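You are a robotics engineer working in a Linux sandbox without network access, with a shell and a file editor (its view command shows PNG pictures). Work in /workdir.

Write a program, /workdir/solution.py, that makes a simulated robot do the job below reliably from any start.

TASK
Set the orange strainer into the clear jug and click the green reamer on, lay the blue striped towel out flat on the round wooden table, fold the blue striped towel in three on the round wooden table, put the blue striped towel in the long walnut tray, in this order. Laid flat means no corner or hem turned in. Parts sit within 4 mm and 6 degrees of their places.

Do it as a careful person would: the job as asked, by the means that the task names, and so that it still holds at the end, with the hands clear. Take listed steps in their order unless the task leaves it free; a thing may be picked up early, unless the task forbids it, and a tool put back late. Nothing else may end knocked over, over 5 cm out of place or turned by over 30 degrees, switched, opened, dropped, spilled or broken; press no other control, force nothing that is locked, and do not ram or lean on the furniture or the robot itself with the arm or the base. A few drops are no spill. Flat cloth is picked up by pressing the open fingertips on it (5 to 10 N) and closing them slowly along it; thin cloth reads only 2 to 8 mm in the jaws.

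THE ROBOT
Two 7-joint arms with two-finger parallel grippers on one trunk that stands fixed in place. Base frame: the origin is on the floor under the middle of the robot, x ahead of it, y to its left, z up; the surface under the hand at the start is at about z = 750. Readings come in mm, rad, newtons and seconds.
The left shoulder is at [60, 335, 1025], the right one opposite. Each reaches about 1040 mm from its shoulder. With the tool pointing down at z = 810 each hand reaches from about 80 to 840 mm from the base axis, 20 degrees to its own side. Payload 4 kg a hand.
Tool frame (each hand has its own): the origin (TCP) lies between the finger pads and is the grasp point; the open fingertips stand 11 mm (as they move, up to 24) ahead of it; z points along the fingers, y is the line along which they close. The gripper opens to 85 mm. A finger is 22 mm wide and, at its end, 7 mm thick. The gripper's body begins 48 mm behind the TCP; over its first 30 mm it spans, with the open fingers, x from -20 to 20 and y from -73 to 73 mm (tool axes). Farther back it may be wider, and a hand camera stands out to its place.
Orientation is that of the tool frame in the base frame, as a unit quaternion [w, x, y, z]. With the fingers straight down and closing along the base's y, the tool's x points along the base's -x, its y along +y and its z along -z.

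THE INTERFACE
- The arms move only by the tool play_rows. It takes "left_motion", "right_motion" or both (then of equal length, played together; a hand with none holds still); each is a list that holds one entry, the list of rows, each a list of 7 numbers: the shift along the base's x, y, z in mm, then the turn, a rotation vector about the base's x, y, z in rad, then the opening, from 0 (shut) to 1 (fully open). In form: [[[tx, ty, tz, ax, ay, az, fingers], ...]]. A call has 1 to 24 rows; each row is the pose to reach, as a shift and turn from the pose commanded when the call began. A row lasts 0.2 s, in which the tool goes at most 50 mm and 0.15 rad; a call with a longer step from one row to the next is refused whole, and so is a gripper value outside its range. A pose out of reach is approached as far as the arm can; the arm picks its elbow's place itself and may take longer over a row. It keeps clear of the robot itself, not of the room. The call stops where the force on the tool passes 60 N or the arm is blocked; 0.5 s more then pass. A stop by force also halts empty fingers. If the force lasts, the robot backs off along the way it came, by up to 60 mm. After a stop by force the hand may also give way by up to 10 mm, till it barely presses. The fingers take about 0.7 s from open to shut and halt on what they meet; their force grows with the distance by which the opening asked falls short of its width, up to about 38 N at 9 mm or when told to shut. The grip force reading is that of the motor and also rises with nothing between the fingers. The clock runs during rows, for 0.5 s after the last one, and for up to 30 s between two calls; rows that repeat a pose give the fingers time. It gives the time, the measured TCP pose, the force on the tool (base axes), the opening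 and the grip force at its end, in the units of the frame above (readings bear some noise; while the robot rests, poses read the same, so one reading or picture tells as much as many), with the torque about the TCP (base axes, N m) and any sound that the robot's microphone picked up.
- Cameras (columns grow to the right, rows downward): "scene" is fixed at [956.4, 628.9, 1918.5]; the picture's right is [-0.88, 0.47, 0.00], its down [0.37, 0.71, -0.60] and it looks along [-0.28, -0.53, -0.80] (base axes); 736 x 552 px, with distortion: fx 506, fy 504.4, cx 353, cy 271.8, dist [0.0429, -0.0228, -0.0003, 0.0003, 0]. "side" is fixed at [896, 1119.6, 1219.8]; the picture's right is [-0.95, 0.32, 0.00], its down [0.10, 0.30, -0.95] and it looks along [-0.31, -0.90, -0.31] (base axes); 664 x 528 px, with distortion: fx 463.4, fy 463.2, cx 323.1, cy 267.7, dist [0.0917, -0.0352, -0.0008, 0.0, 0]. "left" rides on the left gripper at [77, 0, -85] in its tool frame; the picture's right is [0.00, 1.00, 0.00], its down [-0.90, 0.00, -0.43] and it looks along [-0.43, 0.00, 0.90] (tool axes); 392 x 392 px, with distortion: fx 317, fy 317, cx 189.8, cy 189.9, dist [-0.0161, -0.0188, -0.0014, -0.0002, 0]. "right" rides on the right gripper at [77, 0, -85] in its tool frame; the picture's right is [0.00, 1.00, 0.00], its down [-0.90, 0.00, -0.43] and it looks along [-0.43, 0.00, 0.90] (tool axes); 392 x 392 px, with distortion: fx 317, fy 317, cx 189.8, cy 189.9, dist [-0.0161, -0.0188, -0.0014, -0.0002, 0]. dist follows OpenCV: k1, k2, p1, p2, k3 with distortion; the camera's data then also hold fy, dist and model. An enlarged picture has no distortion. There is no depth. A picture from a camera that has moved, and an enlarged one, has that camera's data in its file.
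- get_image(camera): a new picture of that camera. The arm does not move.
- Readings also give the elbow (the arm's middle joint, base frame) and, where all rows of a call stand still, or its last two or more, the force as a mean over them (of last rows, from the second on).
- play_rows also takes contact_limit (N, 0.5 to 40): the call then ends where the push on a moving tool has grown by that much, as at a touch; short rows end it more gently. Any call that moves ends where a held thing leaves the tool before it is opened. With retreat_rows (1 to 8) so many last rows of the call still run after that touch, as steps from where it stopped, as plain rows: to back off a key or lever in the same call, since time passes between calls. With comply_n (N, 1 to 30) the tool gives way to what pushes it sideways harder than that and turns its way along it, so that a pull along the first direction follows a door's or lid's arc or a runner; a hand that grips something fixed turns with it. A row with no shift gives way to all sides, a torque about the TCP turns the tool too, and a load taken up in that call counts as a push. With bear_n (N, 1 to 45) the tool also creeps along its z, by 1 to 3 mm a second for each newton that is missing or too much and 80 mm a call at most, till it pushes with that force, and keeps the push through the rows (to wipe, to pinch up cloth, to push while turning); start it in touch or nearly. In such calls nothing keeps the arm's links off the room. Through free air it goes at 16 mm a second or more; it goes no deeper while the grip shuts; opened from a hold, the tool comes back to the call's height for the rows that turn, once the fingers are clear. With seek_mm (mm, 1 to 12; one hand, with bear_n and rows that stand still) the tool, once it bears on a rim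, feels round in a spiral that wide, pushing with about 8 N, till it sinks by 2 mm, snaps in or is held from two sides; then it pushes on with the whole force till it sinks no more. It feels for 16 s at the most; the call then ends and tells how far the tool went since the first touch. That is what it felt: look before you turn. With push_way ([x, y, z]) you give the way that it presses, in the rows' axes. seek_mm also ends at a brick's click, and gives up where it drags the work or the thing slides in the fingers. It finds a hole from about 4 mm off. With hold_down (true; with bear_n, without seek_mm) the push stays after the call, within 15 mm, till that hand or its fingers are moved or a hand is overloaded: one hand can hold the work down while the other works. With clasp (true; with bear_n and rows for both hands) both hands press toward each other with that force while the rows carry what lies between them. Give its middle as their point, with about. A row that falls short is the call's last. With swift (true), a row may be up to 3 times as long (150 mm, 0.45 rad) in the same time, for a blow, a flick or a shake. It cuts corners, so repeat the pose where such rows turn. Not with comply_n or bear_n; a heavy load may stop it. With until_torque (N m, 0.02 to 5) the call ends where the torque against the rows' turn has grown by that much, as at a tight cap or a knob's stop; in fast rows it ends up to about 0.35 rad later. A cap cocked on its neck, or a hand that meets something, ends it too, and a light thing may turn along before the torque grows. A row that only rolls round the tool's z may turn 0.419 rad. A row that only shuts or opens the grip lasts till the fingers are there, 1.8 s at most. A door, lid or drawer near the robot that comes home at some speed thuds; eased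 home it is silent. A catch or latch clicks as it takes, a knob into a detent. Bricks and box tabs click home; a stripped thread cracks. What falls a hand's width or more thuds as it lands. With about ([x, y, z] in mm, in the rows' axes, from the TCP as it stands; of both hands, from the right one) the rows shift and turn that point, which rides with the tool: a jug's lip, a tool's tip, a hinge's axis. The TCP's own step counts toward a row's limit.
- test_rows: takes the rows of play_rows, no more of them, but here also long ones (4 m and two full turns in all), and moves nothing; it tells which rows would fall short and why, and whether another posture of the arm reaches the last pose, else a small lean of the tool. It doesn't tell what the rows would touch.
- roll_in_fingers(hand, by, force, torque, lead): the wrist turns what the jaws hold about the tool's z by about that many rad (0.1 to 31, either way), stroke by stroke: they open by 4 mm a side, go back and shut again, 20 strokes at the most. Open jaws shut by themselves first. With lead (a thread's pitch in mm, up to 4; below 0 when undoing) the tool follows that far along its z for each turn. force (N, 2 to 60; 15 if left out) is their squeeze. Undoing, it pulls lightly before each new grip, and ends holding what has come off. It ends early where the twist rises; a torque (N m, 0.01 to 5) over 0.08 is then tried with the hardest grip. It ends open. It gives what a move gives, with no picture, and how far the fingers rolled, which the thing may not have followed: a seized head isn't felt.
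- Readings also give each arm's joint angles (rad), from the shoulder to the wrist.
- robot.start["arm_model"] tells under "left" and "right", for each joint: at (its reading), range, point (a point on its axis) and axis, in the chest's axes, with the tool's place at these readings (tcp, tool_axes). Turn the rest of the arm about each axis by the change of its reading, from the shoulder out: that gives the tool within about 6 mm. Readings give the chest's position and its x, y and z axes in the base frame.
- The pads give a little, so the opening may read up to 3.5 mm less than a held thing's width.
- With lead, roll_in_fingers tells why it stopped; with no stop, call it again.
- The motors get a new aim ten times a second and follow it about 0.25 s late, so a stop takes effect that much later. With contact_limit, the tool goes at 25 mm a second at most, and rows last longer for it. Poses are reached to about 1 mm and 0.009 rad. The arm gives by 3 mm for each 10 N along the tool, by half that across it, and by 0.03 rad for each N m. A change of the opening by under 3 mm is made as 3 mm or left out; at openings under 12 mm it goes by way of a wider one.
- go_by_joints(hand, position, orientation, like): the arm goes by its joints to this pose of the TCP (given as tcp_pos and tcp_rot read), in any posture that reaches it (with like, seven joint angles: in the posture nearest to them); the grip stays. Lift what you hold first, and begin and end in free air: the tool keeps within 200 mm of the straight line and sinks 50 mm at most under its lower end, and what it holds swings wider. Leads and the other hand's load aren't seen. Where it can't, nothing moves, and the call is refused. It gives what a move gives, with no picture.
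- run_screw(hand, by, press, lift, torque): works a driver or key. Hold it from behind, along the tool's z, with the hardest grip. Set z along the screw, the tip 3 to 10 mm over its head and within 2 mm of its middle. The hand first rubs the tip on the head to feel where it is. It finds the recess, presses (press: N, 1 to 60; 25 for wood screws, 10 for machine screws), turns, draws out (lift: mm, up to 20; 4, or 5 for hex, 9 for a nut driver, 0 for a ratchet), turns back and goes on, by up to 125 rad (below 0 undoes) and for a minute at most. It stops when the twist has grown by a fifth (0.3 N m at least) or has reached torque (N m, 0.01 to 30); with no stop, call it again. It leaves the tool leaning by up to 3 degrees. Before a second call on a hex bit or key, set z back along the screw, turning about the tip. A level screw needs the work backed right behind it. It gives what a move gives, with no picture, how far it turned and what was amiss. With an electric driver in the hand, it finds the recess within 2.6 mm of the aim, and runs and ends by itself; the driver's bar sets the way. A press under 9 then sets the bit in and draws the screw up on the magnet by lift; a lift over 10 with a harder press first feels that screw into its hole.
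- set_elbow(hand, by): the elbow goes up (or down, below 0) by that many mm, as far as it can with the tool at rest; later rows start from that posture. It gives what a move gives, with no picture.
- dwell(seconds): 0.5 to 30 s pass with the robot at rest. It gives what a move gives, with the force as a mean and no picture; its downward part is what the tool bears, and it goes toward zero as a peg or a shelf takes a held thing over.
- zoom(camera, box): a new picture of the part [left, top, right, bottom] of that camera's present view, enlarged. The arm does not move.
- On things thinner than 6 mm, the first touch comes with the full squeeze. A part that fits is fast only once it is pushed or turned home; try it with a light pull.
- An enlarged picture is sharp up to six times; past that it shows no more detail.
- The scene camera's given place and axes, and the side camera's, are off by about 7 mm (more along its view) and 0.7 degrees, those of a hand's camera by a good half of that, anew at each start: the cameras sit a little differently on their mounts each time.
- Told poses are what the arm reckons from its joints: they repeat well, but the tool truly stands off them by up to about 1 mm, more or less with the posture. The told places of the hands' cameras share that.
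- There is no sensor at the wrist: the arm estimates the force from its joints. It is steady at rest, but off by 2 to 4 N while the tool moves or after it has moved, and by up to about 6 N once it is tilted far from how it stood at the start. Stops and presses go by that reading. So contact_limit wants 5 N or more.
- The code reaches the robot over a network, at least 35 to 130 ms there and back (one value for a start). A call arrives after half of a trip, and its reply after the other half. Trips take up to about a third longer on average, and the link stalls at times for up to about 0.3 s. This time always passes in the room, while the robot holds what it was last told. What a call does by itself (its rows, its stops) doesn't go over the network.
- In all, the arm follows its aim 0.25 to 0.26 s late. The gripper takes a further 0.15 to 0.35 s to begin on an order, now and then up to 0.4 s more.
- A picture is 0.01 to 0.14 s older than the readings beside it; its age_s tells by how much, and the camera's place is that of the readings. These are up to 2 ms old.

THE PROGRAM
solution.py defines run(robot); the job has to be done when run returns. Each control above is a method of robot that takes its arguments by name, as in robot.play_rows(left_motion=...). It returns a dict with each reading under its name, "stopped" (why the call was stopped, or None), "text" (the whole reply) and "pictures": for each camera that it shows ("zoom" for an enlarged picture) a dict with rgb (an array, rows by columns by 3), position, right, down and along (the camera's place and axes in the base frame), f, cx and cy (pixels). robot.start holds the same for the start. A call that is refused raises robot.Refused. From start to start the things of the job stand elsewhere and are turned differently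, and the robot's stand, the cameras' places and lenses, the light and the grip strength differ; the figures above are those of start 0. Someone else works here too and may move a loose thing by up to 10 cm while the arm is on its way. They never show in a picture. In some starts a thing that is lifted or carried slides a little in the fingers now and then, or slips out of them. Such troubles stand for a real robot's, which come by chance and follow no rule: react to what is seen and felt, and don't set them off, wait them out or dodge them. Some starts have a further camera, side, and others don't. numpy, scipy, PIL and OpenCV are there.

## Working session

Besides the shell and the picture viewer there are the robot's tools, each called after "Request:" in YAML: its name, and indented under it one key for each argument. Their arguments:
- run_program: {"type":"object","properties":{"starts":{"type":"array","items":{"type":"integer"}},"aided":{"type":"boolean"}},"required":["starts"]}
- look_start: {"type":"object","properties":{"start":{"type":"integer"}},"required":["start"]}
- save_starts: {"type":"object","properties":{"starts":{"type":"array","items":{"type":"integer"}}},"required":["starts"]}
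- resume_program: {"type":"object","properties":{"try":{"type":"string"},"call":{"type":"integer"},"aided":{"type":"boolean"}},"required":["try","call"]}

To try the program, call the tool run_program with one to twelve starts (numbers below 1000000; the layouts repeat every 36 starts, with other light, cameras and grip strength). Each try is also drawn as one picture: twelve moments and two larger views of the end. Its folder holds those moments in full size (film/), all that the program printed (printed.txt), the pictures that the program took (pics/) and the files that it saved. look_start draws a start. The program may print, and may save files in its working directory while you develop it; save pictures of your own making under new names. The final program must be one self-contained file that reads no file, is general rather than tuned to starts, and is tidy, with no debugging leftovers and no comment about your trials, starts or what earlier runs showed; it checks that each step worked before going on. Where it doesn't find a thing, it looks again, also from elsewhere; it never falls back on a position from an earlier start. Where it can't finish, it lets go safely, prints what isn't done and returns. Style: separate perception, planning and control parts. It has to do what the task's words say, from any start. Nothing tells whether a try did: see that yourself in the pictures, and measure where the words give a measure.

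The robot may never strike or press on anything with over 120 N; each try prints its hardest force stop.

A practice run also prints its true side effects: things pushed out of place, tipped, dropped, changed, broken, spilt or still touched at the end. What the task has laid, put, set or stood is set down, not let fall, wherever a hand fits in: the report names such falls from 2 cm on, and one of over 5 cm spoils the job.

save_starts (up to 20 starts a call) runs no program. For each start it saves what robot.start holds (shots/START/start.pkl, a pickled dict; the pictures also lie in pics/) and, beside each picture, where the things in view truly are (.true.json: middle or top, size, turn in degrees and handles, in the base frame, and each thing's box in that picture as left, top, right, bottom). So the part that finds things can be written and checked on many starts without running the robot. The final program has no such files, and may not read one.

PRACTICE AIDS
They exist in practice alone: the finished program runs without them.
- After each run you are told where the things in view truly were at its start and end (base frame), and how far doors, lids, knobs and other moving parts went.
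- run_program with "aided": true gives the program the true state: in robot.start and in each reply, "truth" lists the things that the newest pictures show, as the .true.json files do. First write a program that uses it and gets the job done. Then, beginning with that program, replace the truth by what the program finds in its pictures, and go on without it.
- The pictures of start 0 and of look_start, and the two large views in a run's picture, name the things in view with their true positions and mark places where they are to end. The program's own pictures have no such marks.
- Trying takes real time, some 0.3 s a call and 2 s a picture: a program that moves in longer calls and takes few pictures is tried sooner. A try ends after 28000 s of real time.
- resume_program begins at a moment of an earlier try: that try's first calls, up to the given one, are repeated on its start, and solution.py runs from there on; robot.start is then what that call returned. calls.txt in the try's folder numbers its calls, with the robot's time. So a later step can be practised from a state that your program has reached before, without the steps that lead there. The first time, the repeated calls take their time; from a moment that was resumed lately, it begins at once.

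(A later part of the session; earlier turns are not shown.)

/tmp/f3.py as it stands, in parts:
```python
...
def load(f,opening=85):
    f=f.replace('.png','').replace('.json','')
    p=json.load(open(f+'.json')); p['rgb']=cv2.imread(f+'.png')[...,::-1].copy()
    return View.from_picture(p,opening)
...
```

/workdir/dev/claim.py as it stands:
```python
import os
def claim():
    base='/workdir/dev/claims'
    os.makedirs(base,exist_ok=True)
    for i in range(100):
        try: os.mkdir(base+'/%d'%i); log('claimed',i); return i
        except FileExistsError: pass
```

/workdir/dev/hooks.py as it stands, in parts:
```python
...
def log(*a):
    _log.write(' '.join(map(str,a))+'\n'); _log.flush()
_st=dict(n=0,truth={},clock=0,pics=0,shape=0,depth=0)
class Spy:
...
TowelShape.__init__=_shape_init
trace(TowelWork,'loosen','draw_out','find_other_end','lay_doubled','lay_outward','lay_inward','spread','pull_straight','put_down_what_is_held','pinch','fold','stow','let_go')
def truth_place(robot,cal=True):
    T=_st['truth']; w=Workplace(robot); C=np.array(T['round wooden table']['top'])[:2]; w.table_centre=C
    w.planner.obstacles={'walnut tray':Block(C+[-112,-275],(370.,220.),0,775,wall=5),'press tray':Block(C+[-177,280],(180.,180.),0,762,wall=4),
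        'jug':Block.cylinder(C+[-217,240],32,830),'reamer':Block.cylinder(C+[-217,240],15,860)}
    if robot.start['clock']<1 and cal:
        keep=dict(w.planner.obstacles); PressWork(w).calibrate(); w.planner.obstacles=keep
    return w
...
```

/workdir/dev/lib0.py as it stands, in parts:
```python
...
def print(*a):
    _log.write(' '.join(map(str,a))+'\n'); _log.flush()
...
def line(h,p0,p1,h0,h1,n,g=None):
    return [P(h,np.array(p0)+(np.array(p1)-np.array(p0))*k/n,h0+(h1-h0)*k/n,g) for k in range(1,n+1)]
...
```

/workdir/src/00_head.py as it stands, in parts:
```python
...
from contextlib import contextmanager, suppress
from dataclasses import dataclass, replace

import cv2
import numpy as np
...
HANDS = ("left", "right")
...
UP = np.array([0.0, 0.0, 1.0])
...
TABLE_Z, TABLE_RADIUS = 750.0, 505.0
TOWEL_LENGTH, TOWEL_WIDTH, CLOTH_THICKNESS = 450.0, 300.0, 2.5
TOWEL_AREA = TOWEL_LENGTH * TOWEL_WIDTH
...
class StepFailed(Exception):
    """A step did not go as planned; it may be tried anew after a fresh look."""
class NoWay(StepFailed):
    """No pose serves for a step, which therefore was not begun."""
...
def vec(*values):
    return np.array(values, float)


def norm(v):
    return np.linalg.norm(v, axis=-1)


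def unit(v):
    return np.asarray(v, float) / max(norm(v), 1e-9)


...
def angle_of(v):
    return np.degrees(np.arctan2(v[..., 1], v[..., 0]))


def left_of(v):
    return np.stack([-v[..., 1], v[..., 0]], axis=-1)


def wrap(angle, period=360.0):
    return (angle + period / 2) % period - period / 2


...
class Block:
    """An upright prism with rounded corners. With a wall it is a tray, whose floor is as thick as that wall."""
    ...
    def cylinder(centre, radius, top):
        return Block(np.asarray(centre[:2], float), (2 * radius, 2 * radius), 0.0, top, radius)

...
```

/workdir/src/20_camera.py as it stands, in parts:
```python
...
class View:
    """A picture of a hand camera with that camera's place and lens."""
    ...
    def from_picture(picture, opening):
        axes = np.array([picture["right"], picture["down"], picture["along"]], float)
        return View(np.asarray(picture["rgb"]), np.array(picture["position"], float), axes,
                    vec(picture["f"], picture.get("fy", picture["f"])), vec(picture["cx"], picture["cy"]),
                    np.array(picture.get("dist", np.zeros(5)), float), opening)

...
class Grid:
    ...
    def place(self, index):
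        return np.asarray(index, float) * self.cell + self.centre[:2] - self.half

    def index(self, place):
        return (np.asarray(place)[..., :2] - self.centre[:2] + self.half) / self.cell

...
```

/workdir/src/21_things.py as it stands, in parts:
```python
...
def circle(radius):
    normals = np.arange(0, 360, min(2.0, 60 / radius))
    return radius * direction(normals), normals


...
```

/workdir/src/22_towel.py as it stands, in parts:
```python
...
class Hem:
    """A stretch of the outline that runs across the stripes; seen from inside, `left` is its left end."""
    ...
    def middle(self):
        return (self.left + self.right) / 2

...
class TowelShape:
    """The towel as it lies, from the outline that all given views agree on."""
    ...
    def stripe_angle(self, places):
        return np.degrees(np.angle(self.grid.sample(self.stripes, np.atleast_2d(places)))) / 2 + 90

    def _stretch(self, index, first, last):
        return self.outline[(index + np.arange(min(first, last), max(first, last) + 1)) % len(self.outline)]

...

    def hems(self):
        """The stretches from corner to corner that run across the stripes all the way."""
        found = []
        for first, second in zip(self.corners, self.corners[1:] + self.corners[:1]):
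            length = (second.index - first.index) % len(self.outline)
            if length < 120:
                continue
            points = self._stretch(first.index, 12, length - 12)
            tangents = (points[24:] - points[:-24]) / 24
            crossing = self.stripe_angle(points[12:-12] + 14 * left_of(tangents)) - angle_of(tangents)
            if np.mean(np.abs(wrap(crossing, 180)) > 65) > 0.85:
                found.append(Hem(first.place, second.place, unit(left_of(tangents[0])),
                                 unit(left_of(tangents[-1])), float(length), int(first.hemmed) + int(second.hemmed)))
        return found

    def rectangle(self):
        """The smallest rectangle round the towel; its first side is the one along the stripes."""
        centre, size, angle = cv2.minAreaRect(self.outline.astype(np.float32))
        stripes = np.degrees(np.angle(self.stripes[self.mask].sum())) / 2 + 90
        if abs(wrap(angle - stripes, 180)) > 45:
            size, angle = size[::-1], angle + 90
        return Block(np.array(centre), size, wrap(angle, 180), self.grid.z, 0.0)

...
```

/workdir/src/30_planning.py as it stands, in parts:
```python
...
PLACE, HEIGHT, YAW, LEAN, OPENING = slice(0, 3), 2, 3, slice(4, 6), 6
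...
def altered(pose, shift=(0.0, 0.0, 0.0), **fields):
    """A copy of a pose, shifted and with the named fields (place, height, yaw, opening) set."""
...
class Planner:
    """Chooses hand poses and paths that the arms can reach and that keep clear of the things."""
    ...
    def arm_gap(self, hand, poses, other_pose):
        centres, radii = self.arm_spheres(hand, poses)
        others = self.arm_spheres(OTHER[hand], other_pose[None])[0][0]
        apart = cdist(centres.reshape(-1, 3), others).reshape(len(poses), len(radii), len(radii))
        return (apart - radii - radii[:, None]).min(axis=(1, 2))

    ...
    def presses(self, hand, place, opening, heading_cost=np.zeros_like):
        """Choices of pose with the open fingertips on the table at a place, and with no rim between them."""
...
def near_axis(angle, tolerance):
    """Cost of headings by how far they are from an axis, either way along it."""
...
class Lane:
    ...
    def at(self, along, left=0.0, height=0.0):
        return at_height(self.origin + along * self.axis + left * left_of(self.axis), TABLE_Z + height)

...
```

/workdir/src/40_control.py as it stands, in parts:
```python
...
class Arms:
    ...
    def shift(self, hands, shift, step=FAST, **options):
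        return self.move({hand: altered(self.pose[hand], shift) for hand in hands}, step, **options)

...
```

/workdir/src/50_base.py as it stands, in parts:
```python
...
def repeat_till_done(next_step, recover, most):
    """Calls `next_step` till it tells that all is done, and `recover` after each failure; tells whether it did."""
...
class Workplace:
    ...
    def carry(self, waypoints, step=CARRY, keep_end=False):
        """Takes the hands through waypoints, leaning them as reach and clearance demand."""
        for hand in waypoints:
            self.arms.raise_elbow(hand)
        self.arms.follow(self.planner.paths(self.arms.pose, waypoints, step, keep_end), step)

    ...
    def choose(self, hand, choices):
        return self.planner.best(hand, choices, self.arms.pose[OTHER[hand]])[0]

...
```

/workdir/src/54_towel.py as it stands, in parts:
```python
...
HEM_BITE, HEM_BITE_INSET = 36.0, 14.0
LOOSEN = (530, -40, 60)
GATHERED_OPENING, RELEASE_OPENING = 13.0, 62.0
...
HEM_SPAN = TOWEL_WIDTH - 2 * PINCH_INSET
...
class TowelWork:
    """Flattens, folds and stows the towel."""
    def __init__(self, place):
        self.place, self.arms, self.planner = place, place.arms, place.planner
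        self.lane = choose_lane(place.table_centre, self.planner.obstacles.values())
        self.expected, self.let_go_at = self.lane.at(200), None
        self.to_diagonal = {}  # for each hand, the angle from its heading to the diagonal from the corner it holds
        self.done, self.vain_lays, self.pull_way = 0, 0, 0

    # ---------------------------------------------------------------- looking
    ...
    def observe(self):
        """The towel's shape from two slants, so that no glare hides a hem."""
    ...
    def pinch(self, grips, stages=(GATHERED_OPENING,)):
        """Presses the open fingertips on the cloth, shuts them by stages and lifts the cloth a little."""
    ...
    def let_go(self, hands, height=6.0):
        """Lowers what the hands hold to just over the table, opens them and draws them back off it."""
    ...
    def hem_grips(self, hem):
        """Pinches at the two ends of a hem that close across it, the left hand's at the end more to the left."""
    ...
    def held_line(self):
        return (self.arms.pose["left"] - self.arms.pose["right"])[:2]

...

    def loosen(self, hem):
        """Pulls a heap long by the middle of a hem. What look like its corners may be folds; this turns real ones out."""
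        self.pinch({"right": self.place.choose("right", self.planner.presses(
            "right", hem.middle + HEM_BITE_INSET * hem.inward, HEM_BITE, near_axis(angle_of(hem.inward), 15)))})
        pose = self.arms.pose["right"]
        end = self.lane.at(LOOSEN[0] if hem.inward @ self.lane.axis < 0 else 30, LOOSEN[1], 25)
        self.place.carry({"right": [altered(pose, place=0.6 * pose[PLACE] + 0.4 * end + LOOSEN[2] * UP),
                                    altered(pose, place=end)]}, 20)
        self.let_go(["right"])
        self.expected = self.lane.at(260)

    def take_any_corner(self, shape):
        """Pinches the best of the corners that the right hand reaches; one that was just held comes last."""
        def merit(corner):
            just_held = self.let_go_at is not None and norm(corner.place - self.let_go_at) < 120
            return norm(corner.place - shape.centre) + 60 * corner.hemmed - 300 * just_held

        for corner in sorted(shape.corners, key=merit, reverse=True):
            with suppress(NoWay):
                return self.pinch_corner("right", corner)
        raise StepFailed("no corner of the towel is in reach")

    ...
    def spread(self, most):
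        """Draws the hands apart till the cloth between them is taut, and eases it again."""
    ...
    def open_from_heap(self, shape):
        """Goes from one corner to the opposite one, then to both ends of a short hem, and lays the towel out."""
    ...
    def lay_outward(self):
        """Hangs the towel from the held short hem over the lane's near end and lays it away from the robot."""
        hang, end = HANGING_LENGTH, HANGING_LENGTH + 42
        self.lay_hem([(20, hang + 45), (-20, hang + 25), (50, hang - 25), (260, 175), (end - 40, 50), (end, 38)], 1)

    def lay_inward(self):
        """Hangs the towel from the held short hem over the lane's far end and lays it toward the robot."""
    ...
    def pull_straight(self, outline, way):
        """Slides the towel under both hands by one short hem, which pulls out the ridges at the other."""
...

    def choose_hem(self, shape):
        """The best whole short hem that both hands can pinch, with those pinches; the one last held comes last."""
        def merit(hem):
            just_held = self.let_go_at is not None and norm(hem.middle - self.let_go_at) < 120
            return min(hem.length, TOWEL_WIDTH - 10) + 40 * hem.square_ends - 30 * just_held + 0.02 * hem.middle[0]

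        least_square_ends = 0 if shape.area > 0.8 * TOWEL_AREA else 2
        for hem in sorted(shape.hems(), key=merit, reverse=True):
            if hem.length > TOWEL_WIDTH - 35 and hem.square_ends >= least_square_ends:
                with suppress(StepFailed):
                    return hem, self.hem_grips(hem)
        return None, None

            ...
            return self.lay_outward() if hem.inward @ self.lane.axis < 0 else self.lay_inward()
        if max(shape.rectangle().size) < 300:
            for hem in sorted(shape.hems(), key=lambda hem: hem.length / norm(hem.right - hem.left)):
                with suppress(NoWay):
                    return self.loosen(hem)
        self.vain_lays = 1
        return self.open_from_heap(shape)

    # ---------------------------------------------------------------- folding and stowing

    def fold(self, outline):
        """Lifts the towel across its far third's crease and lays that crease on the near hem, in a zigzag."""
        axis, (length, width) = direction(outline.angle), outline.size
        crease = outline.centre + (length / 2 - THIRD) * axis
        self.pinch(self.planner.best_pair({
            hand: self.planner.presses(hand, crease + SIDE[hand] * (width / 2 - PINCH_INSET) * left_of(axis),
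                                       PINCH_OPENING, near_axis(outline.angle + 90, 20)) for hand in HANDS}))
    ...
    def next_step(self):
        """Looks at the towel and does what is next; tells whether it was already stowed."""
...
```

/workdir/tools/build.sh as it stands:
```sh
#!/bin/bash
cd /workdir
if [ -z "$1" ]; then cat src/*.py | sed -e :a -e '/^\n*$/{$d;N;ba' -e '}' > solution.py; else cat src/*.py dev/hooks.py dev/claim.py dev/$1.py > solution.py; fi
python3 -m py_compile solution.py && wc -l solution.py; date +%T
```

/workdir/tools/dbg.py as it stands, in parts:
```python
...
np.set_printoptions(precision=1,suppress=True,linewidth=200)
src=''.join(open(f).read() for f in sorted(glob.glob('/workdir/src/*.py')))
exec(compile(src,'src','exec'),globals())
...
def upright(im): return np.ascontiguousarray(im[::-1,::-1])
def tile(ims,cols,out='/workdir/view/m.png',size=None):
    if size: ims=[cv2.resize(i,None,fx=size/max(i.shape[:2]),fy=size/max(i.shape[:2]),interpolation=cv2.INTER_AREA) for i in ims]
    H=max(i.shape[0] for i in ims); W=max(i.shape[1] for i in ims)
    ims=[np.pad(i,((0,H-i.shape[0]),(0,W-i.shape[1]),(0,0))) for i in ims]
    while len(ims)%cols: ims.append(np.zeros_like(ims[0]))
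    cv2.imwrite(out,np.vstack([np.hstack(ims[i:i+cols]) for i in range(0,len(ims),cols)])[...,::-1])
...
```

```bash
cd /workdir && cat runs/051_start29/pics/023_right.json | head -c 900; echo; cat runs/051_start29/calls.txt | sed -n 1,30p | cut -c1-120; ls runs/048_*/ -d; ls runs/048_start4/pics | grep png
```

```text
{"position": [559.6, -221.3, 1308.5], "right": [0.0015, -1.0, 0.001], "down": [-1.0, -0.0015, 0.0009], "along": [-0.0009, -0.001, -1.0], "f": 317.0, "cx": 189.8, "cy": 189.9, "fy": 317.0, "dist": [-0.0161, -0.0188, -0.0014, -0.0002, 0], "model": "radial", "age_s": 0.049}
1 9.9 s play_rows
2 14.9 s play_rows
3 15.0 s get_image
4 16.8 s play_rows
5 16.9 s get_image
6 21.2 s play_rows
7 23.6 s play_rows
8 25.4 s play_rows
9 26.2 s play_rows
10 27.8 s play_rows
11 29.2 s play_rows
12 33.2 s play_rows
13 34.2 s play_rows
14 36.8 s play_rows
15 38.0 s play_rows
16 42.2 s play_rows
17 42.4 s get_image
18 44.5 s play_rows
19 44.6 s get_image
20 50.8 s play_rows
21 54.5 s play_rows
22 56.9 s play_rows
23 58.3 s play_rows
24 59.1 s play_rows
25 60.8 s play_rows
26 62.0 s play_rows
27 67.7 s play_rows
28 72.5 s play_rows
29 76.1 s play_rows
30 79.9 s play_rows
runs/048_start0/
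runs/048_start1/
runs/048_start12/
runs/048_start13/
runs/048_start24/
runs/048_start29/
runs/048_start4/
runs/048_start7/
000_left.png
000_right.png
000_scene.png
000_side.png
004_right.png
007_right.png
026_left.png
028_left.png
049_right.png
051_right.png
073_right.png
075_right.png
094_right.png
096_right.png
109_right.png
118_right.png
120_right.png
122_right.png
```

```bash
cd /workdir && cp -r src src_bak_2035 && python3 - <<'E'
import re
p='src/22_towel.py'; s=open(p).read()
a=s.index('    def hems(self):'); b=s.index('    def rectangle(self):')
s=s[:a]+'''    def _hem_between(self, first, second):
        run, chord = (second.index - first.index) % len(self.outline), norm(second.place - first.place)
        if not 110 < chord < TOWEL_WIDTH + 30 or run > chord + 150:
            return None
        points = self._stretch(first.index, 10, run - 10)
        tangents = (points[20:] - points[:-20]) / 20
        crossing = self.stripe_angle(points[10:-10] + 14 * left_of(tangents)) - angle_of(tangents)
        across = np.abs(wrap(crossing, 180)) > 62
        length = across.sum() + 40.0
        if length < 0.7 * chord or min(across[:10].mean(), across[-10:].mean()) < 0.5:
            return None
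        return Hem(first.place, second.place, unit(left_of(tangents[0])), unit(left_of(tangents[-1])),
                   min(max(length, chord), run), int(first.hemmed) + int(second.hemmed))

    def hems(self):
        """The longest stretches from corner to corner that run across the stripes, but for pleats in them."""
        found, used = [], set()
        pairs = sorted(permutations(self.corners, 2), key=lambda pair: -norm(pair[0].place - pair[1].place))
        for first, second in pairs:
            hem = None if first.index in used or second.index in used else self._hem_between(first, second)
            if hem:
                found.append(hem)
                run = (second.index - first.index) % len(self.outline)
                used |= set((first.index + np.arange(run + 1)) % len(self.outline))
        return found

'''+s[b:]
open(p,'w').write(s)
p='src/00_head.py'; s=open(p).read()
s=s.replace("from dataclasses import dataclass, replace\n","from dataclasses import dataclass, replace\nfrom itertools import permutations\n")
open(p,'w').write(s)
E
cat > tools/off.py <<'E'
# offline: rebuild shapes from saved pictures.  usage: from off import *
import sys,glob,json,re,os
src=''.join(open(f).read() for f in sorted(glob.glob('/workdir/src/*.py')))
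exec(src)
np.set_printoptions(precision=1,suppress=True,linewidth=200)
from PIL import Image
def load_view(png,opening=85.):
    j=json.load(open(png[:-4]+'.json')); j['rgb']=np.array(Image.open(png).convert('RGB')); return View.from_picture(j,opening)
def right_pairs(d,hand='right'):
    fs=[f for f in sorted(glob.glob(d+'/pics/*_%s.png'%hand)) if not f.endswith('000_%s.png'%hand)]
    out=[]; i=0
    while i<len(fs)-1:
        a,b=(int(os.path.basename(f)[:3]) for f in fs[i:i+2])
        if b-a<=3: out.append(fs[i:i+2]); i+=2
        else: i+=1
    return out
FAR=Block(vec(0,2000),(10,10),0,0)
def shape_of(pair):
    vs=[load_view(f) for f in pair]; v=vs[0]; t=v.position+v.axes[2]*(TABLE_Z-v.position[2])/v.axes[2][2]
    return TowelShape(vs,t,752,FAR),vs
def draw(S,views,label=''):
    im,seen=S.grid.draw(views[0]); im2,seen2=S.grid.draw(views[-1]); im[~seen]=im2[~seen]; seen=seen|seen2
    im=(np.clip(im,0,255)*(0.5+0.5*seen[...,None])).astype(np.uint8)
    px=lambda p:tuple(int(round(v)) for v in np.clip(S.grid.index(p),0,900)[::-1])
    for p,c in zip(S.outline,S.cut): cv2.circle(im,px(p),1,(255,0,255) if c else (255,255,0),-1)
    for c in S.corners: cv2.circle(im,px(c.place),8,(0,255,0) if c.hemmed else (255,0,0),2)
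    for h in S.hems(): cv2.line(im,px(h.left),px(h.right),(0,255,255),3)
    im=np.ascontiguousarray(im[110:-110,200:-200][::-1,::-1]); cv2.putText(im,label+' '+str([int(h.length) for h in S.hems()]),(5,30),0,0.85,(255,255,0),2)
    return im[...,::-1]
def sheet(ims,cols,scale,out='/workdir/view/m.png'):
    ims=[cv2.resize(i,None,fx=scale,fy=scale,interpolation=cv2.INTER_AREA) for i in ims]
    while len(ims)%cols: ims.append(np.zeros_like(ims[0]))
    cv2.imwrite(out,np.vstack([np.hstack(ims[i:i+cols]) for i in range(0,len(ims),cols)]))
def table_of(d):
    return None
E
cat > /tmp/h1.py <<'E'
import sys; sys.path.insert(0,'/workdir/tools')
from off import *
ims=[]
for k in (0,1):
  for d in sorted(glob.glob('/workdir/runs/051_*')):
    S,vs=shape_of(right_pairs(d)[k]); ims.append(draw(S,vs,d[14:]))
sheet(ims,8,0.45)
E
python3 /tmp/h1.py
```

```text
(no output)
```

View /workdir/view/m.png

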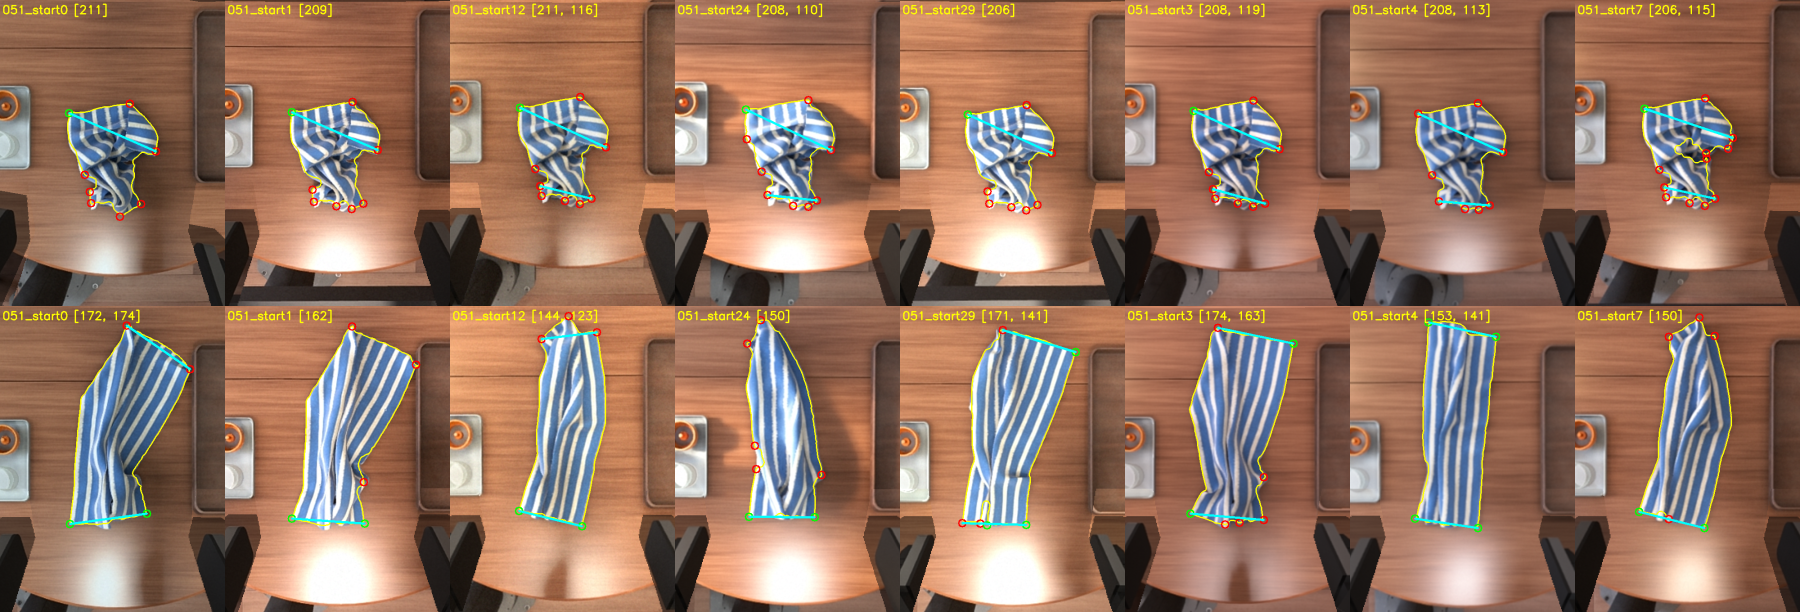

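```bash
cd /workdir && python3 - <<'E'
p='src/22_towel.py'; s=open(p).read()
s=s.replace('''        length = across.sum() + 40.0
        if length < 0.7 * chord or min(across[:10].mean(), across[-10:].mean()) < 0.5:
            return None
''','''        length = across.sum() + 40.0
        bulge = np.median(np.abs((points - first.place) @ left_of(second.place - first.place))) / chord
        if length < 0.7 * chord or bulge > 0.1 * chord or min(across[:10].mean(), across[-10:].mean()) < 0.5:
            return None
''')
open(p,'w').write(s)

p='src/54_towel.py'; s=open(p).read()
a=s.index('    def loosen(self, hem):'); b=s.index('    def take_any_corner')
s=s[:a]+'''    def loosen(self, hem):
        """Pulls a heap long by the middle of a hem. What look like its corners may be folds; those that trail are real."""
        end = self.lane.at(LOOSEN[0] if hem.inward @ self.lane.axis < 0 else 0, LOOSEN[1], 25)
        if norm(end[:2] - hem.middle) < 150:
            raise NoWay("there is no room to pull the heap long")
        self.pinch({"right": self.place.choose("right", self.planner.presses(
            "right", hem.middle + HEM_BITE_INSET * hem.inward, HEM_BITE, near_axis(angle_of(hem.inward), 15)))})
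        pose = self.arms.pose["right"]
        self.place.carry({"right": [altered(pose, place=0.6 * pose[PLACE] + 0.4 * end + LOOSEN[2] * UP),
                                    altered(pose, place=end)]}, 20)
        self.let_go(["right"])
        self.expected, self.loosened = self.lane.at(260), True

'''+s[b:]
s=s.replace('''        self.done, self.vain_lays, self.pull_way = 0, 0, 0
''','''        self.done, self.vain_lays, self.pull_way, self.loosened = 0, 0, 0, False
''')
a=s.index('    def choose_hem(self, shape):'); b=s.index('    # ---------------------------------------------------------------- folding and stowing')
s=s[:a]+'''    def choose_hem(self, shape, trailing):
        """The best short hem that both hands can pinch, with those pinches; the one last held comes last.

        It has to lie open, unless it is the `trailing` end of a heap that was just pulled long.
        """
        def just_held(hem):
            return self.let_go_at is not None and norm(hem.middle - self.let_go_at) < 150

        def merit(hem):
            return min(hem.length, TOWEL_WIDTH - 10) + 40 * hem.square_ends - 30 * just_held(hem) + 0.02 * hem.middle[0]

        least_square_ends = 0 if shape.area > 0.8 * TOWEL_AREA else 2
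        for hem in sorted(shape.hems(), key=merit, reverse=True):
            lies_open = hem.length > TOWEL_WIDTH - 35 and hem.square_ends >= least_square_ends
            if lies_open or trailing and not just_held(hem):
                with suppress(NoWay):
                    return hem, self.hem_grips(hem)
        return None, None

    def take_hem(self, grips):
        """Pinches both ends of a hem and draws out the pleats between them."""
        self.pinch(grips)
        if norm(self.held_line()) < HEM_SPAN - 30:
            self.arms.shift(HANDS, (0, 0, 40), 20)
            if self.spread(HEM_SPAN - 10) < HEM_SPAN - 50:
                raise StepFailed("what the hands hold is not one whole hem")

    def flatten_once(self, shape):
        """Does the next thing that opens the towel."""
        way, loosened, self.pull_way, self.loosened = self.pull_way, self.loosened, 0, False
        nearly_flat = shape.area > 0.87 * TOWEL_AREA
        self.vain_lays *= not nearly_flat
        if nearly_flat and way:
            with suppress(NoWay):
                return self.pull_straight(shape.rectangle(), way)
        hem, grips = self.choose_hem(shape, loosened) if self.vain_lays < 2 else (None, None)
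        if hem:
            self.vain_lays += 1
            self.take_hem(grips)
            return self.lay_outward() if hem.inward @ self.lane.axis < 0 else self.lay_inward()
        self.vain_lays = 0
        if max(shape.rectangle().size) < 300:
            for hem in shape.hems():
                with suppress(NoWay):
                    return self.loosen(hem)
        self.vain_lays = 1
        return self.open_from_heap(shape)

'''+s[b:]
s=s.replace("LOOSEN = (530, -40, 60)","LOOSEN = (535, -20, 60)")
open(p,'w').write(s)
E
python3 /tmp/h1.py
cat > /tmp/h2.py <<'E'
import sys; sys.path.insert(0,'/workdir/tools')
from off import *
import pickle
sh={'left':vec(60,335,1025),'right':vec(60,-335,1025)}
class P: pass
for d in sorted(glob.glob('/workdir/runs/051_*')):
    prs=right_pairs(d); S0,_=shape_of(prs[0]); S,vs=shape_of(prs[1])
    C=S0.centre+[247,-13]
    pl=Planner(sh); pl.obstacles={'walnut tray':Block(C+[-112,-275],(370.,220.),0,775,wall=5),'press tray':Block(C+[-177,280],(180.,180.),0,762,wall=4),
        'jug':Block.cylinder(C+[-217,240],32,830),'reamer':Block.cylinder(C+[-217,240],15,860)}
    w=P(); w.arms=None; w.planner=pl; w.table_centre=C
    tw=TowelWork(w); tw.let_go_at=tw.lane.at(535,-20)[:2]
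    hem,g=tw.choose_hem(S,True)
    print(d[14:],C,[(int(h.length),h.middle.round()) for h in S0.hems()],hem and int(hem.length),g, g and pl.arm_gap('left',g['left'][None],g['right']))
E
python3 /tmp/h2.py
```

```text
051_start0 [ 799.5 -281.3] [(138, array([ 647., -241.]))] 172 {'right': array([ 502.3, -322.8,  749.5,  -58.4,    0. ,   -0. ,   46. ]), 'left': array([ 485.3, -198.1,  756.5, -101.3,   -7.1,  -35.3,   46. ])} [56.8]
051_start1 [ 755.4 -175.5] [(136, array([ 601., -137.]))] 162 {'right': array([ 435.7, -207.9,  749.5,  -71.3,    0. ,   -0. ,   46. ]), 'left': array([ 442.6,  -93.1,  757.3, -113. ,  -15.7,  -36.8,   46. ])} [55.3]
051_start12 [ 864.1 -382.8] [(136, array([ 709., -344.]))] 144 {'left': array([ 555.9, -298.4,  755.8, -101.9,   -6.6,  -31.3,   46. ]), 'right': array([ 531.5, -398.7,  751.8,  -92.8,    0.6,   12. ,   46. ])} [56.3]
051_start24 [ 909.5 -185.2] [(137, array([ 756., -147.])), (110, array([ 550., -180.]))] 150 {'right': array([ 598.6, -210.3,  749.5,  -72. ,    0. ,   -0. ,   46. ]), 'left': array([ 599.3, -106.9,  758. , -104.2,  -10.8,  -42.7,   46. ])} [53.7]
051_start29 [ 749.3 -226. ] [(135, array([ 594., -187.]))] 141 {'left': array([ 436.9, -129.9,  749.5, -101. ,   -0. ,   -0. ,   46. ]), 'right': array([ 433.5, -231. ,  755.4,  -69.7,  -10.4,   28.1,   46. ])} [19.2]
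051_start3 [ 858.7 -328.4] [(136, array([ 703., -290.])), (119, array([ 501., -324.]))] 163 {'left': array([ 553.3, -245.2,  753.8, -109.6,   -7.4,  -20.7,   46. ]), 'right': array([ 543.2, -355.1,  753.8,  -67.5,   -8.4,   20.3,   46. ])} [55.6]
051_start4 [ 899.3 -228.7] [(136, array([ 746., -190.])), (113, array([ 535., -226.]))] 141 {'left': array([ 590.8, -143.2,  751. , -117. ,   -3.6,   -7.1,   46. ]), 'right': array([ 577. , -236.7,  755.4,  -74.4,   -8.1,   28.9,   46. ])} [35.7]
051_start7 [ 814.7 -228.6] [(140, array([ 658., -191.]))] 150 {'left': array([ 506.8, -133.8,  749.5, -116.4,   -0. ,   -0. ,   46. ]), 'right': array([ 479.3, -241. ,  755.4,  -82.6,   -3.9,   29.7,   46. ])} [28.4]
```

View /workdir/view/m.png

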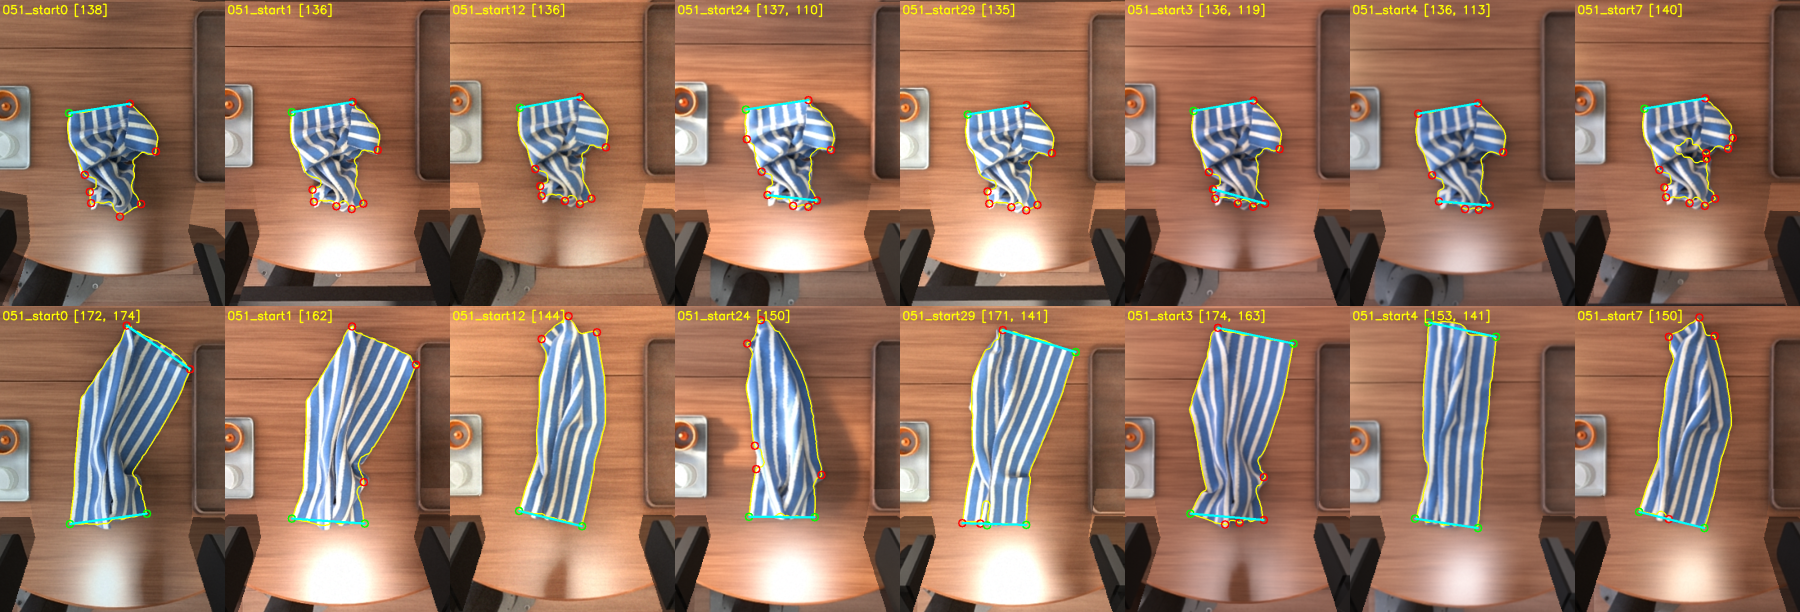

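```bash
cd /workdir && cat > dev/t1.py <<'E'
def run(robot):
    global LOOSEN
    robot=Spy(robot); v=claim()
    LOOSEN=[(535,-30,60),(540,10,60)][v%2]
    log('Variant',LOOSEN)
    w=truth_place(robot)
    tw=TowelWork(w); log('lane',tw.lane.origin-w.table_centre,tw.lane.angle)
    def step():
        if _st['clock']>260: tw.observe(); log('TIMEOUT'); return True
        return tw.next_step()
    repeat_till_done(step,tw.put_down_what_is_held,12); log('DONE',tw.done)
E
sed -i "s/trace(TowelWork,'loosen',/trace(TowelWork,'loosen','take_hem',/" dev/hooks.py; rm -rf dev/claims; tools/build.sh t1
```

```text
1912 solution.py
20:34:08
```

Request:
run_program:
  starts: [0,1,12,24,3,4,29,7]
  aided: true

```text
start 0: the program ran to its end; ended at 233 s after 97 calls; force stops 0; side effects: none; picture: runs/052_start0/film.png
truly, at the start (base frame, mm): press jug middle [566.0, -41.0, 784.0], turned -90.0 degrees; press strainer middle [651.0, -41.0, 767.0], turned -90.0 degrees; reamer middle [606.0, 44.0, 776.0], turned -90.0 degrees; blue striped towel middle [536.0, -268.0, 770.0], its own corners [[426.0, -225.0, 756.0], [435.0, -333.0, 753.0], [564.0, -295.0, 780.0], [633.0, -205.0, 751.0]], 24% lying open; round wooden table top [783.0, -281.0, 750.0], turned -90.0 degrees; long walnut tray inside top [671.0, -556.0, 755.0], turned -90.0 degrees; press tray middle [606.0, -1.0, 756.0], turned -90.0 degrees
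truly, at the end (base frame, mm): press jug middle [566.0, -41.0, 784.0], turned -90.0 degrees; press strainer middle [651.0, -41.0, 767.0], turned -90.0 degrees; reamer middle [606.0, 44.0, 776.0], turned -90.0 degrees; blue striped towel middle [672.0, -569.0, 762.0], its own corners [[795.0, -499.0, 756.0], [565.0, -523.0, 756.0], [543.0, -642.0, 760.0], [823.0, -613.0, 765.0]], 33% lying open; round wooden table top [783.0, -281.0, 750.0], turned -90.0 degrees; long walnut tray inside top [671.0, -556.0, 755.0], turned -90.0 degrees; long walnut tray middle [671.0, -556.0, 762.0], turned -90.0 degrees

start 1: the program ran to its end; ended at 289 s after 114 calls; force stops 0; side effects: none; picture: runs/052_start1/film.png
truly, at the start (base frame, mm): press jug middle [516.0, 59.0, 784.0], turned -90.0 degrees; press strainer middle [601.0, 59.0, 767.0], turned -90.0 degrees; reamer middle [556.0, 144.0, 776.0], turned -90.0 degrees; blue striped towel middle [486.0, -168.0, 770.0], its own corners [[376.0, -125.0, 756.0], [385.0, -233.0, 753.0], [514.0, -195.0, 780.0], [583.0, -105.0, 751.0]], 24% lying open; round wooden table top [733.0, -181.0, 750.0], turned -90.0 degrees; long walnut tray inside top [621.0, -456.0, 755.0], turned -90.0 degrees; press tray middle [556.0, 99.0, 756.0], turned -90.0 degrees; long walnut tray middle [621.0, -456.0, 762.0], turned -90.0 degrees
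truly, at the end (base frame, mm): press jug middle [516.0, 59.0, 784.0], turned -90.0 degrees; press strainer middle [601.0, 59.0, 767.0], turned -90.0 degrees; reamer middle [556.0, 144.0, 776.0], turned -90.0 degrees; blue striped towel middle [623.0, -461.0, 763.0], its own corners [[751.0, -405.0, 756.0], [501.0, -435.0, 756.0], [486.0, -531.0, 769.0], [768.0, -508.0, 765.0]], 33% lying open; round wooden table top [733.0, -181.0, 750.0], turned -90.0 degrees; long walnut tray inside top [621.0, -456.0, 755.0], turned -90.0 degrees

start 12: the program ran to its end; ended at 283 s after 106 calls; force stops 0; side effects: none; picture: runs/052_start12/film.png
truly, at the start (base frame, mm): press jug middle [616.0, -141.0, 784.0], turned -90.0 degrees; press strainer middle [701.0, -141.0, 767.0], turned -90.0 degrees; reamer middle [656.0, -56.0, 776.0], turned -90.0 degrees; blue striped towel middle [586.0, -368.0, 770.0], its own corners [[476.0, -325.0, 756.0], [485.0, -433.0, 753.0], [614.0, -395.0, 780.0], [683.0, -305.0, 751.0]], 24% lying open; round wooden table top [833.0, -381.0, 750.0], turned -90.0 degrees; long walnut tray inside top [721.0, -656.0, 755.0], turned -90.0 degrees; press tray middle [656.0, -101.0, 756.0], turned -90.0 degrees
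truly, at the end (base frame, mm): press jug middle [616.0, -141.0, 784.0], turned -90.0 degrees; press strainer middle [701.0, -141.0, 767.0], turned -90.0 degrees; reamer middle [656.0, -56.0, 776.0], turned -90.0 degrees; blue striped towel middle [580.0, -364.0, 752.0], its own corners [[379.0, -220.0, 751.0], [368.0, -509.0, 751.0], [801.0, -510.0, 751.0], [786.0, -235.0, 751.0]], 97% lying open; round wooden table top [833.0, -381.0, 750.0], turned -90.0 degrees; long walnut tray inside top [721.0, -656.0, 755.0], turned -90.0 degrees; checked napkin middle [348.0, 536.0, 619.0], its own corners [[449.0, 600.0, 601.0], [445.0, 515.0, 601.0], [367.0, 398.0, 601.0], [273.0, 579.0, 605.0]], 29% lying open

start 24: the program ran to its end; ended at 220 s after 87 calls; force stops 0; side effects: none; picture: runs/052_start24/film.png
truly, at the start (base frame, mm): press jug middle [666.0, 59.0, 784.0], turned -90.0 degrees; press strainer middle [751.0, 59.0, 767.0], turned -90.0 degrees; reamer middle [706.0, 144.0, 776.0], turned -90.0 degrees; blue striped towel middle [636.0, -168.0, 770.0], its own corners [[526.0, -125.0, 756.0], [535.0, -233.0, 753.0], [664.0, -195.0, 780.0], [733.0, -105.0, 751.0]], 24% lying open; round wooden table top [883.0, -181.0, 750.0], turned -90.0 degrees; long walnut tray inside top [771.0, -456.0, 755.0], turned -90.0 degrees; press tray middle [706.0, 99.0, 756.0], turned -90.0 degrees
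truly, at the end (base frame, mm): press jug middle [666.0, 59.0, 784.0], turned -90.0 degrees; press strainer middle [751.0, 59.0, 767.0], turned -90.0 degrees; reamer middle [706.0, 144.0, 776.0], turned -90.0 degrees; blue striped towel middle [773.0, -446.0, 763.0], its own corners [[905.0, -394.0, 756.0], [668.0, -408.0, 756.0], [632.0, -521.0, 756.0], [913.0, -527.0, 756.0]], 33% lying open; round wooden table top [883.0, -181.0, 750.0], turned -90.0 degrees; long walnut tray inside top [771.0, -456.0, 755.0], turned -90.0 degrees; long walnut tray middle [771.0, -456.0, 762.0], turned -90.0 degrees

start 3: the program ran to its end; ended at 242 s after 99 calls; force stops 0; side effects: none; picture: runs/052_start3/film.png
truly, at the start (base frame, mm): press jug middle [616.0, -91.0, 784.0], turned -90.0 degrees; press strainer middle [701.0, -91.0, 767.0], turned -90.0 degrees; reamer middle [656.0, -6.0, 776.0], turned -90.0 degrees; blue striped towel middle [586.0, -318.0, 770.0], its own corners [[476.0, -275.0, 756.0], [485.0, -383.0, 753.0], [614.0, -345.0, 780.0], [683.0, -255.0, 751.0]], 24% lying open; round wooden table top [833.0, -331.0, 750.0], turned -90.0 degrees; long walnut tray inside top [721.0, -606.0, 755.0], turned -90.0 degrees; press tray middle [656.0, -51.0, 756.0], turned -90.0 degrees
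truly, at the end (base frame, mm): press jug middle [616.0, -91.0, 784.0], turned -90.0 degrees; press strainer middle [701.0, -91.0, 767.0], turned -90.0 degrees; reamer middle [656.0, -6.0, 776.0], turned -90.0 degrees; blue striped towel middle [738.0, -611.0, 761.0], its own corners [[883.0, -543.0, 756.0], [624.0, -582.0, 756.0], [602.0, -702.0, 756.0], [868.0, -677.0, 759.0]], 34% lying open; round wooden table top [833.0, -331.0, 750.0], turned -90.0 degrees; long walnut tray inside top [721.0, -606.0, 755.0], turned -90.0 degrees; long walnut tray middle [721.0, -606.0, 762.0], turned -90.0 degrees; checked napkin middle [348.0, 586.0, 619.0], its own corners [[449.0, 650.0, 601.0], [445.0, 565.0, 601.0], [367.0, 448.0, 601.0], [273.0, 629.0, 605.0]], 29% lying open

start 4: the program ran to its end; ended at 275 s after 112 calls; force stops 0; side effects: none; picture: runs/052_start4/film.png
truly, at the start (base frame, mm): press jug middle [666.0, 9.0, 784.0], turned -90.0 degrees; press strainer middle [751.0, 9.0, 767.0], turned -90.0 degrees; reamer middle [706.0, 94.0, 776.0], turned -90.0 degrees; blue striped towel middle [636.0, -218.0, 770.0], its own corners [[526.0, -175.0, 756.0], [535.0, -283.0, 753.0], [664.0, -245.0, 780.0], [733.0, -155.0, 751.0]], 24% lying open; round wooden table top [883.0, -231.0, 750.0], turned -90.0 degrees; long walnut tray inside top [771.0, -506.0, 755.0], turned -90.0 degrees; press tray middle [706.0, 49.0, 756.0], turned -90.0 degrees
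truly, at the end (base frame, mm): press jug middle [666.0, 9.0, 784.0], turned -90.0 degrees; press strainer middle [751.0, 9.0, 767.0], turned -90.0 degrees; reamer middle [706.0, 94.0, 776.0], turned -90.0 degrees; blue striped towel middle [672.0, -236.0, 751.0], its own corners [[452.0, -86.0, 759.0], [451.0, -376.0, 754.0], [895.0, -386.0, 751.0], [893.0, -98.0, 751.0]], 98% lying open; round wooden table top [883.0, -231.0, 750.0], turned -90.0 degrees; long walnut tray inside top [771.0, -506.0, 755.0], turned -90.0 degrees

start 29: the program ran to its end; ended at 287 s after 112 calls; force stops 0; side effects: none; picture: runs/052_start29/film.png
truly, at the start (base frame, mm): press jug middle [516.0, 9.0, 784.0], turned -90.0 degrees; press strainer middle [601.0, 9.0, 767.0], turned -90.0 degrees; reamer middle [556.0, 94.0, 776.0], turned -90.0 degrees; blue striped towel middle [486.0, -218.0, 770.0], its own corners [[376.0, -175.0, 756.0], [385.0, -283.0, 753.0], [514.0, -245.0, 780.0], [583.0, -155.0, 751.0]], 24% lying open; round wooden table top [733.0, -231.0, 750.0], turned -90.0 degrees; long walnut tray inside top [621.0, -506.0, 755.0], turned -90.0 degrees; press tray middle [556.0, 49.0, 756.0], turned -90.0 degrees; long walnut tray middle [621.0, -506.0, 762.0], turned -90.0 degrees
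truly, at the end (base frame, mm): press jug middle [516.0, 9.0, 784.0], turned -90.0 degrees; press strainer middle [601.0, 9.0, 767.0], turned -90.0 degrees; reamer middle [556.0, 94.0, 776.0], turned -90.0 degrees; blue striped towel middle [650.0, -510.0, 761.0], its own corners [[795.0, -441.0, 756.0], [536.0, -453.0, 756.0], [505.0, -579.0, 756.0], [790.0, -573.0, 756.0]], 32% lying open; round wooden table top [733.0, -231.0, 750.0], turned -90.0 degrees; long walnut tray inside top [621.0, -506.0, 755.0], turned -90.0 degrees

start 7: the program ran to its end; ended at 306 s after 128 calls; force stops 0; side effects: none; picture: runs/052_start7/film.png
truly, at the start (base frame, mm): press jug middle [566.0, 9.0, 784.0], turned -90.0 degrees; press strainer middle [651.0, 9.0, 767.0], turned -90.0 degrees; reamer middle [606.0, 94.0, 776.0], turned -90.0 degrees; blue striped towel middle [536.0, -218.0, 770.0], its own corners [[426.0, -175.0, 756.0], [435.0, -283.0, 753.0], [564.0, -245.0, 780.0], [633.0, -155.0, 751.0]], 24% lying open; round wooden table top [783.0, -231.0, 750.0], turned -90.0 degrees; long walnut tray inside top [671.0, -506.0, 755.0], turned -90.0 degrees; press tray middle [606.0, 49.0, 756.0], turned -90.0 degrees
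truly, at the end (base frame, mm): press jug middle [566.0, 9.0, 784.0], turned -90.0 degrees; press strainer middle [651.0, 9.0, 767.0], turned -90.0 degrees; reamer middle [606.0, 94.0, 776.0], turned -90.0 degrees; blue striped towel middle [685.0, -516.0, 762.0], its own corners [[819.0, -442.0, 757.0], [570.0, -445.0, 756.0], [548.0, -596.0, 758.0], [815.0, -571.0, 767.0]], 32% lying open; round wooden table top [783.0, -231.0, 750.0], turned -90.0 degrees; long walnut tray inside top [671.0, -506.0, 755.0], turned -90.0 degrees
```

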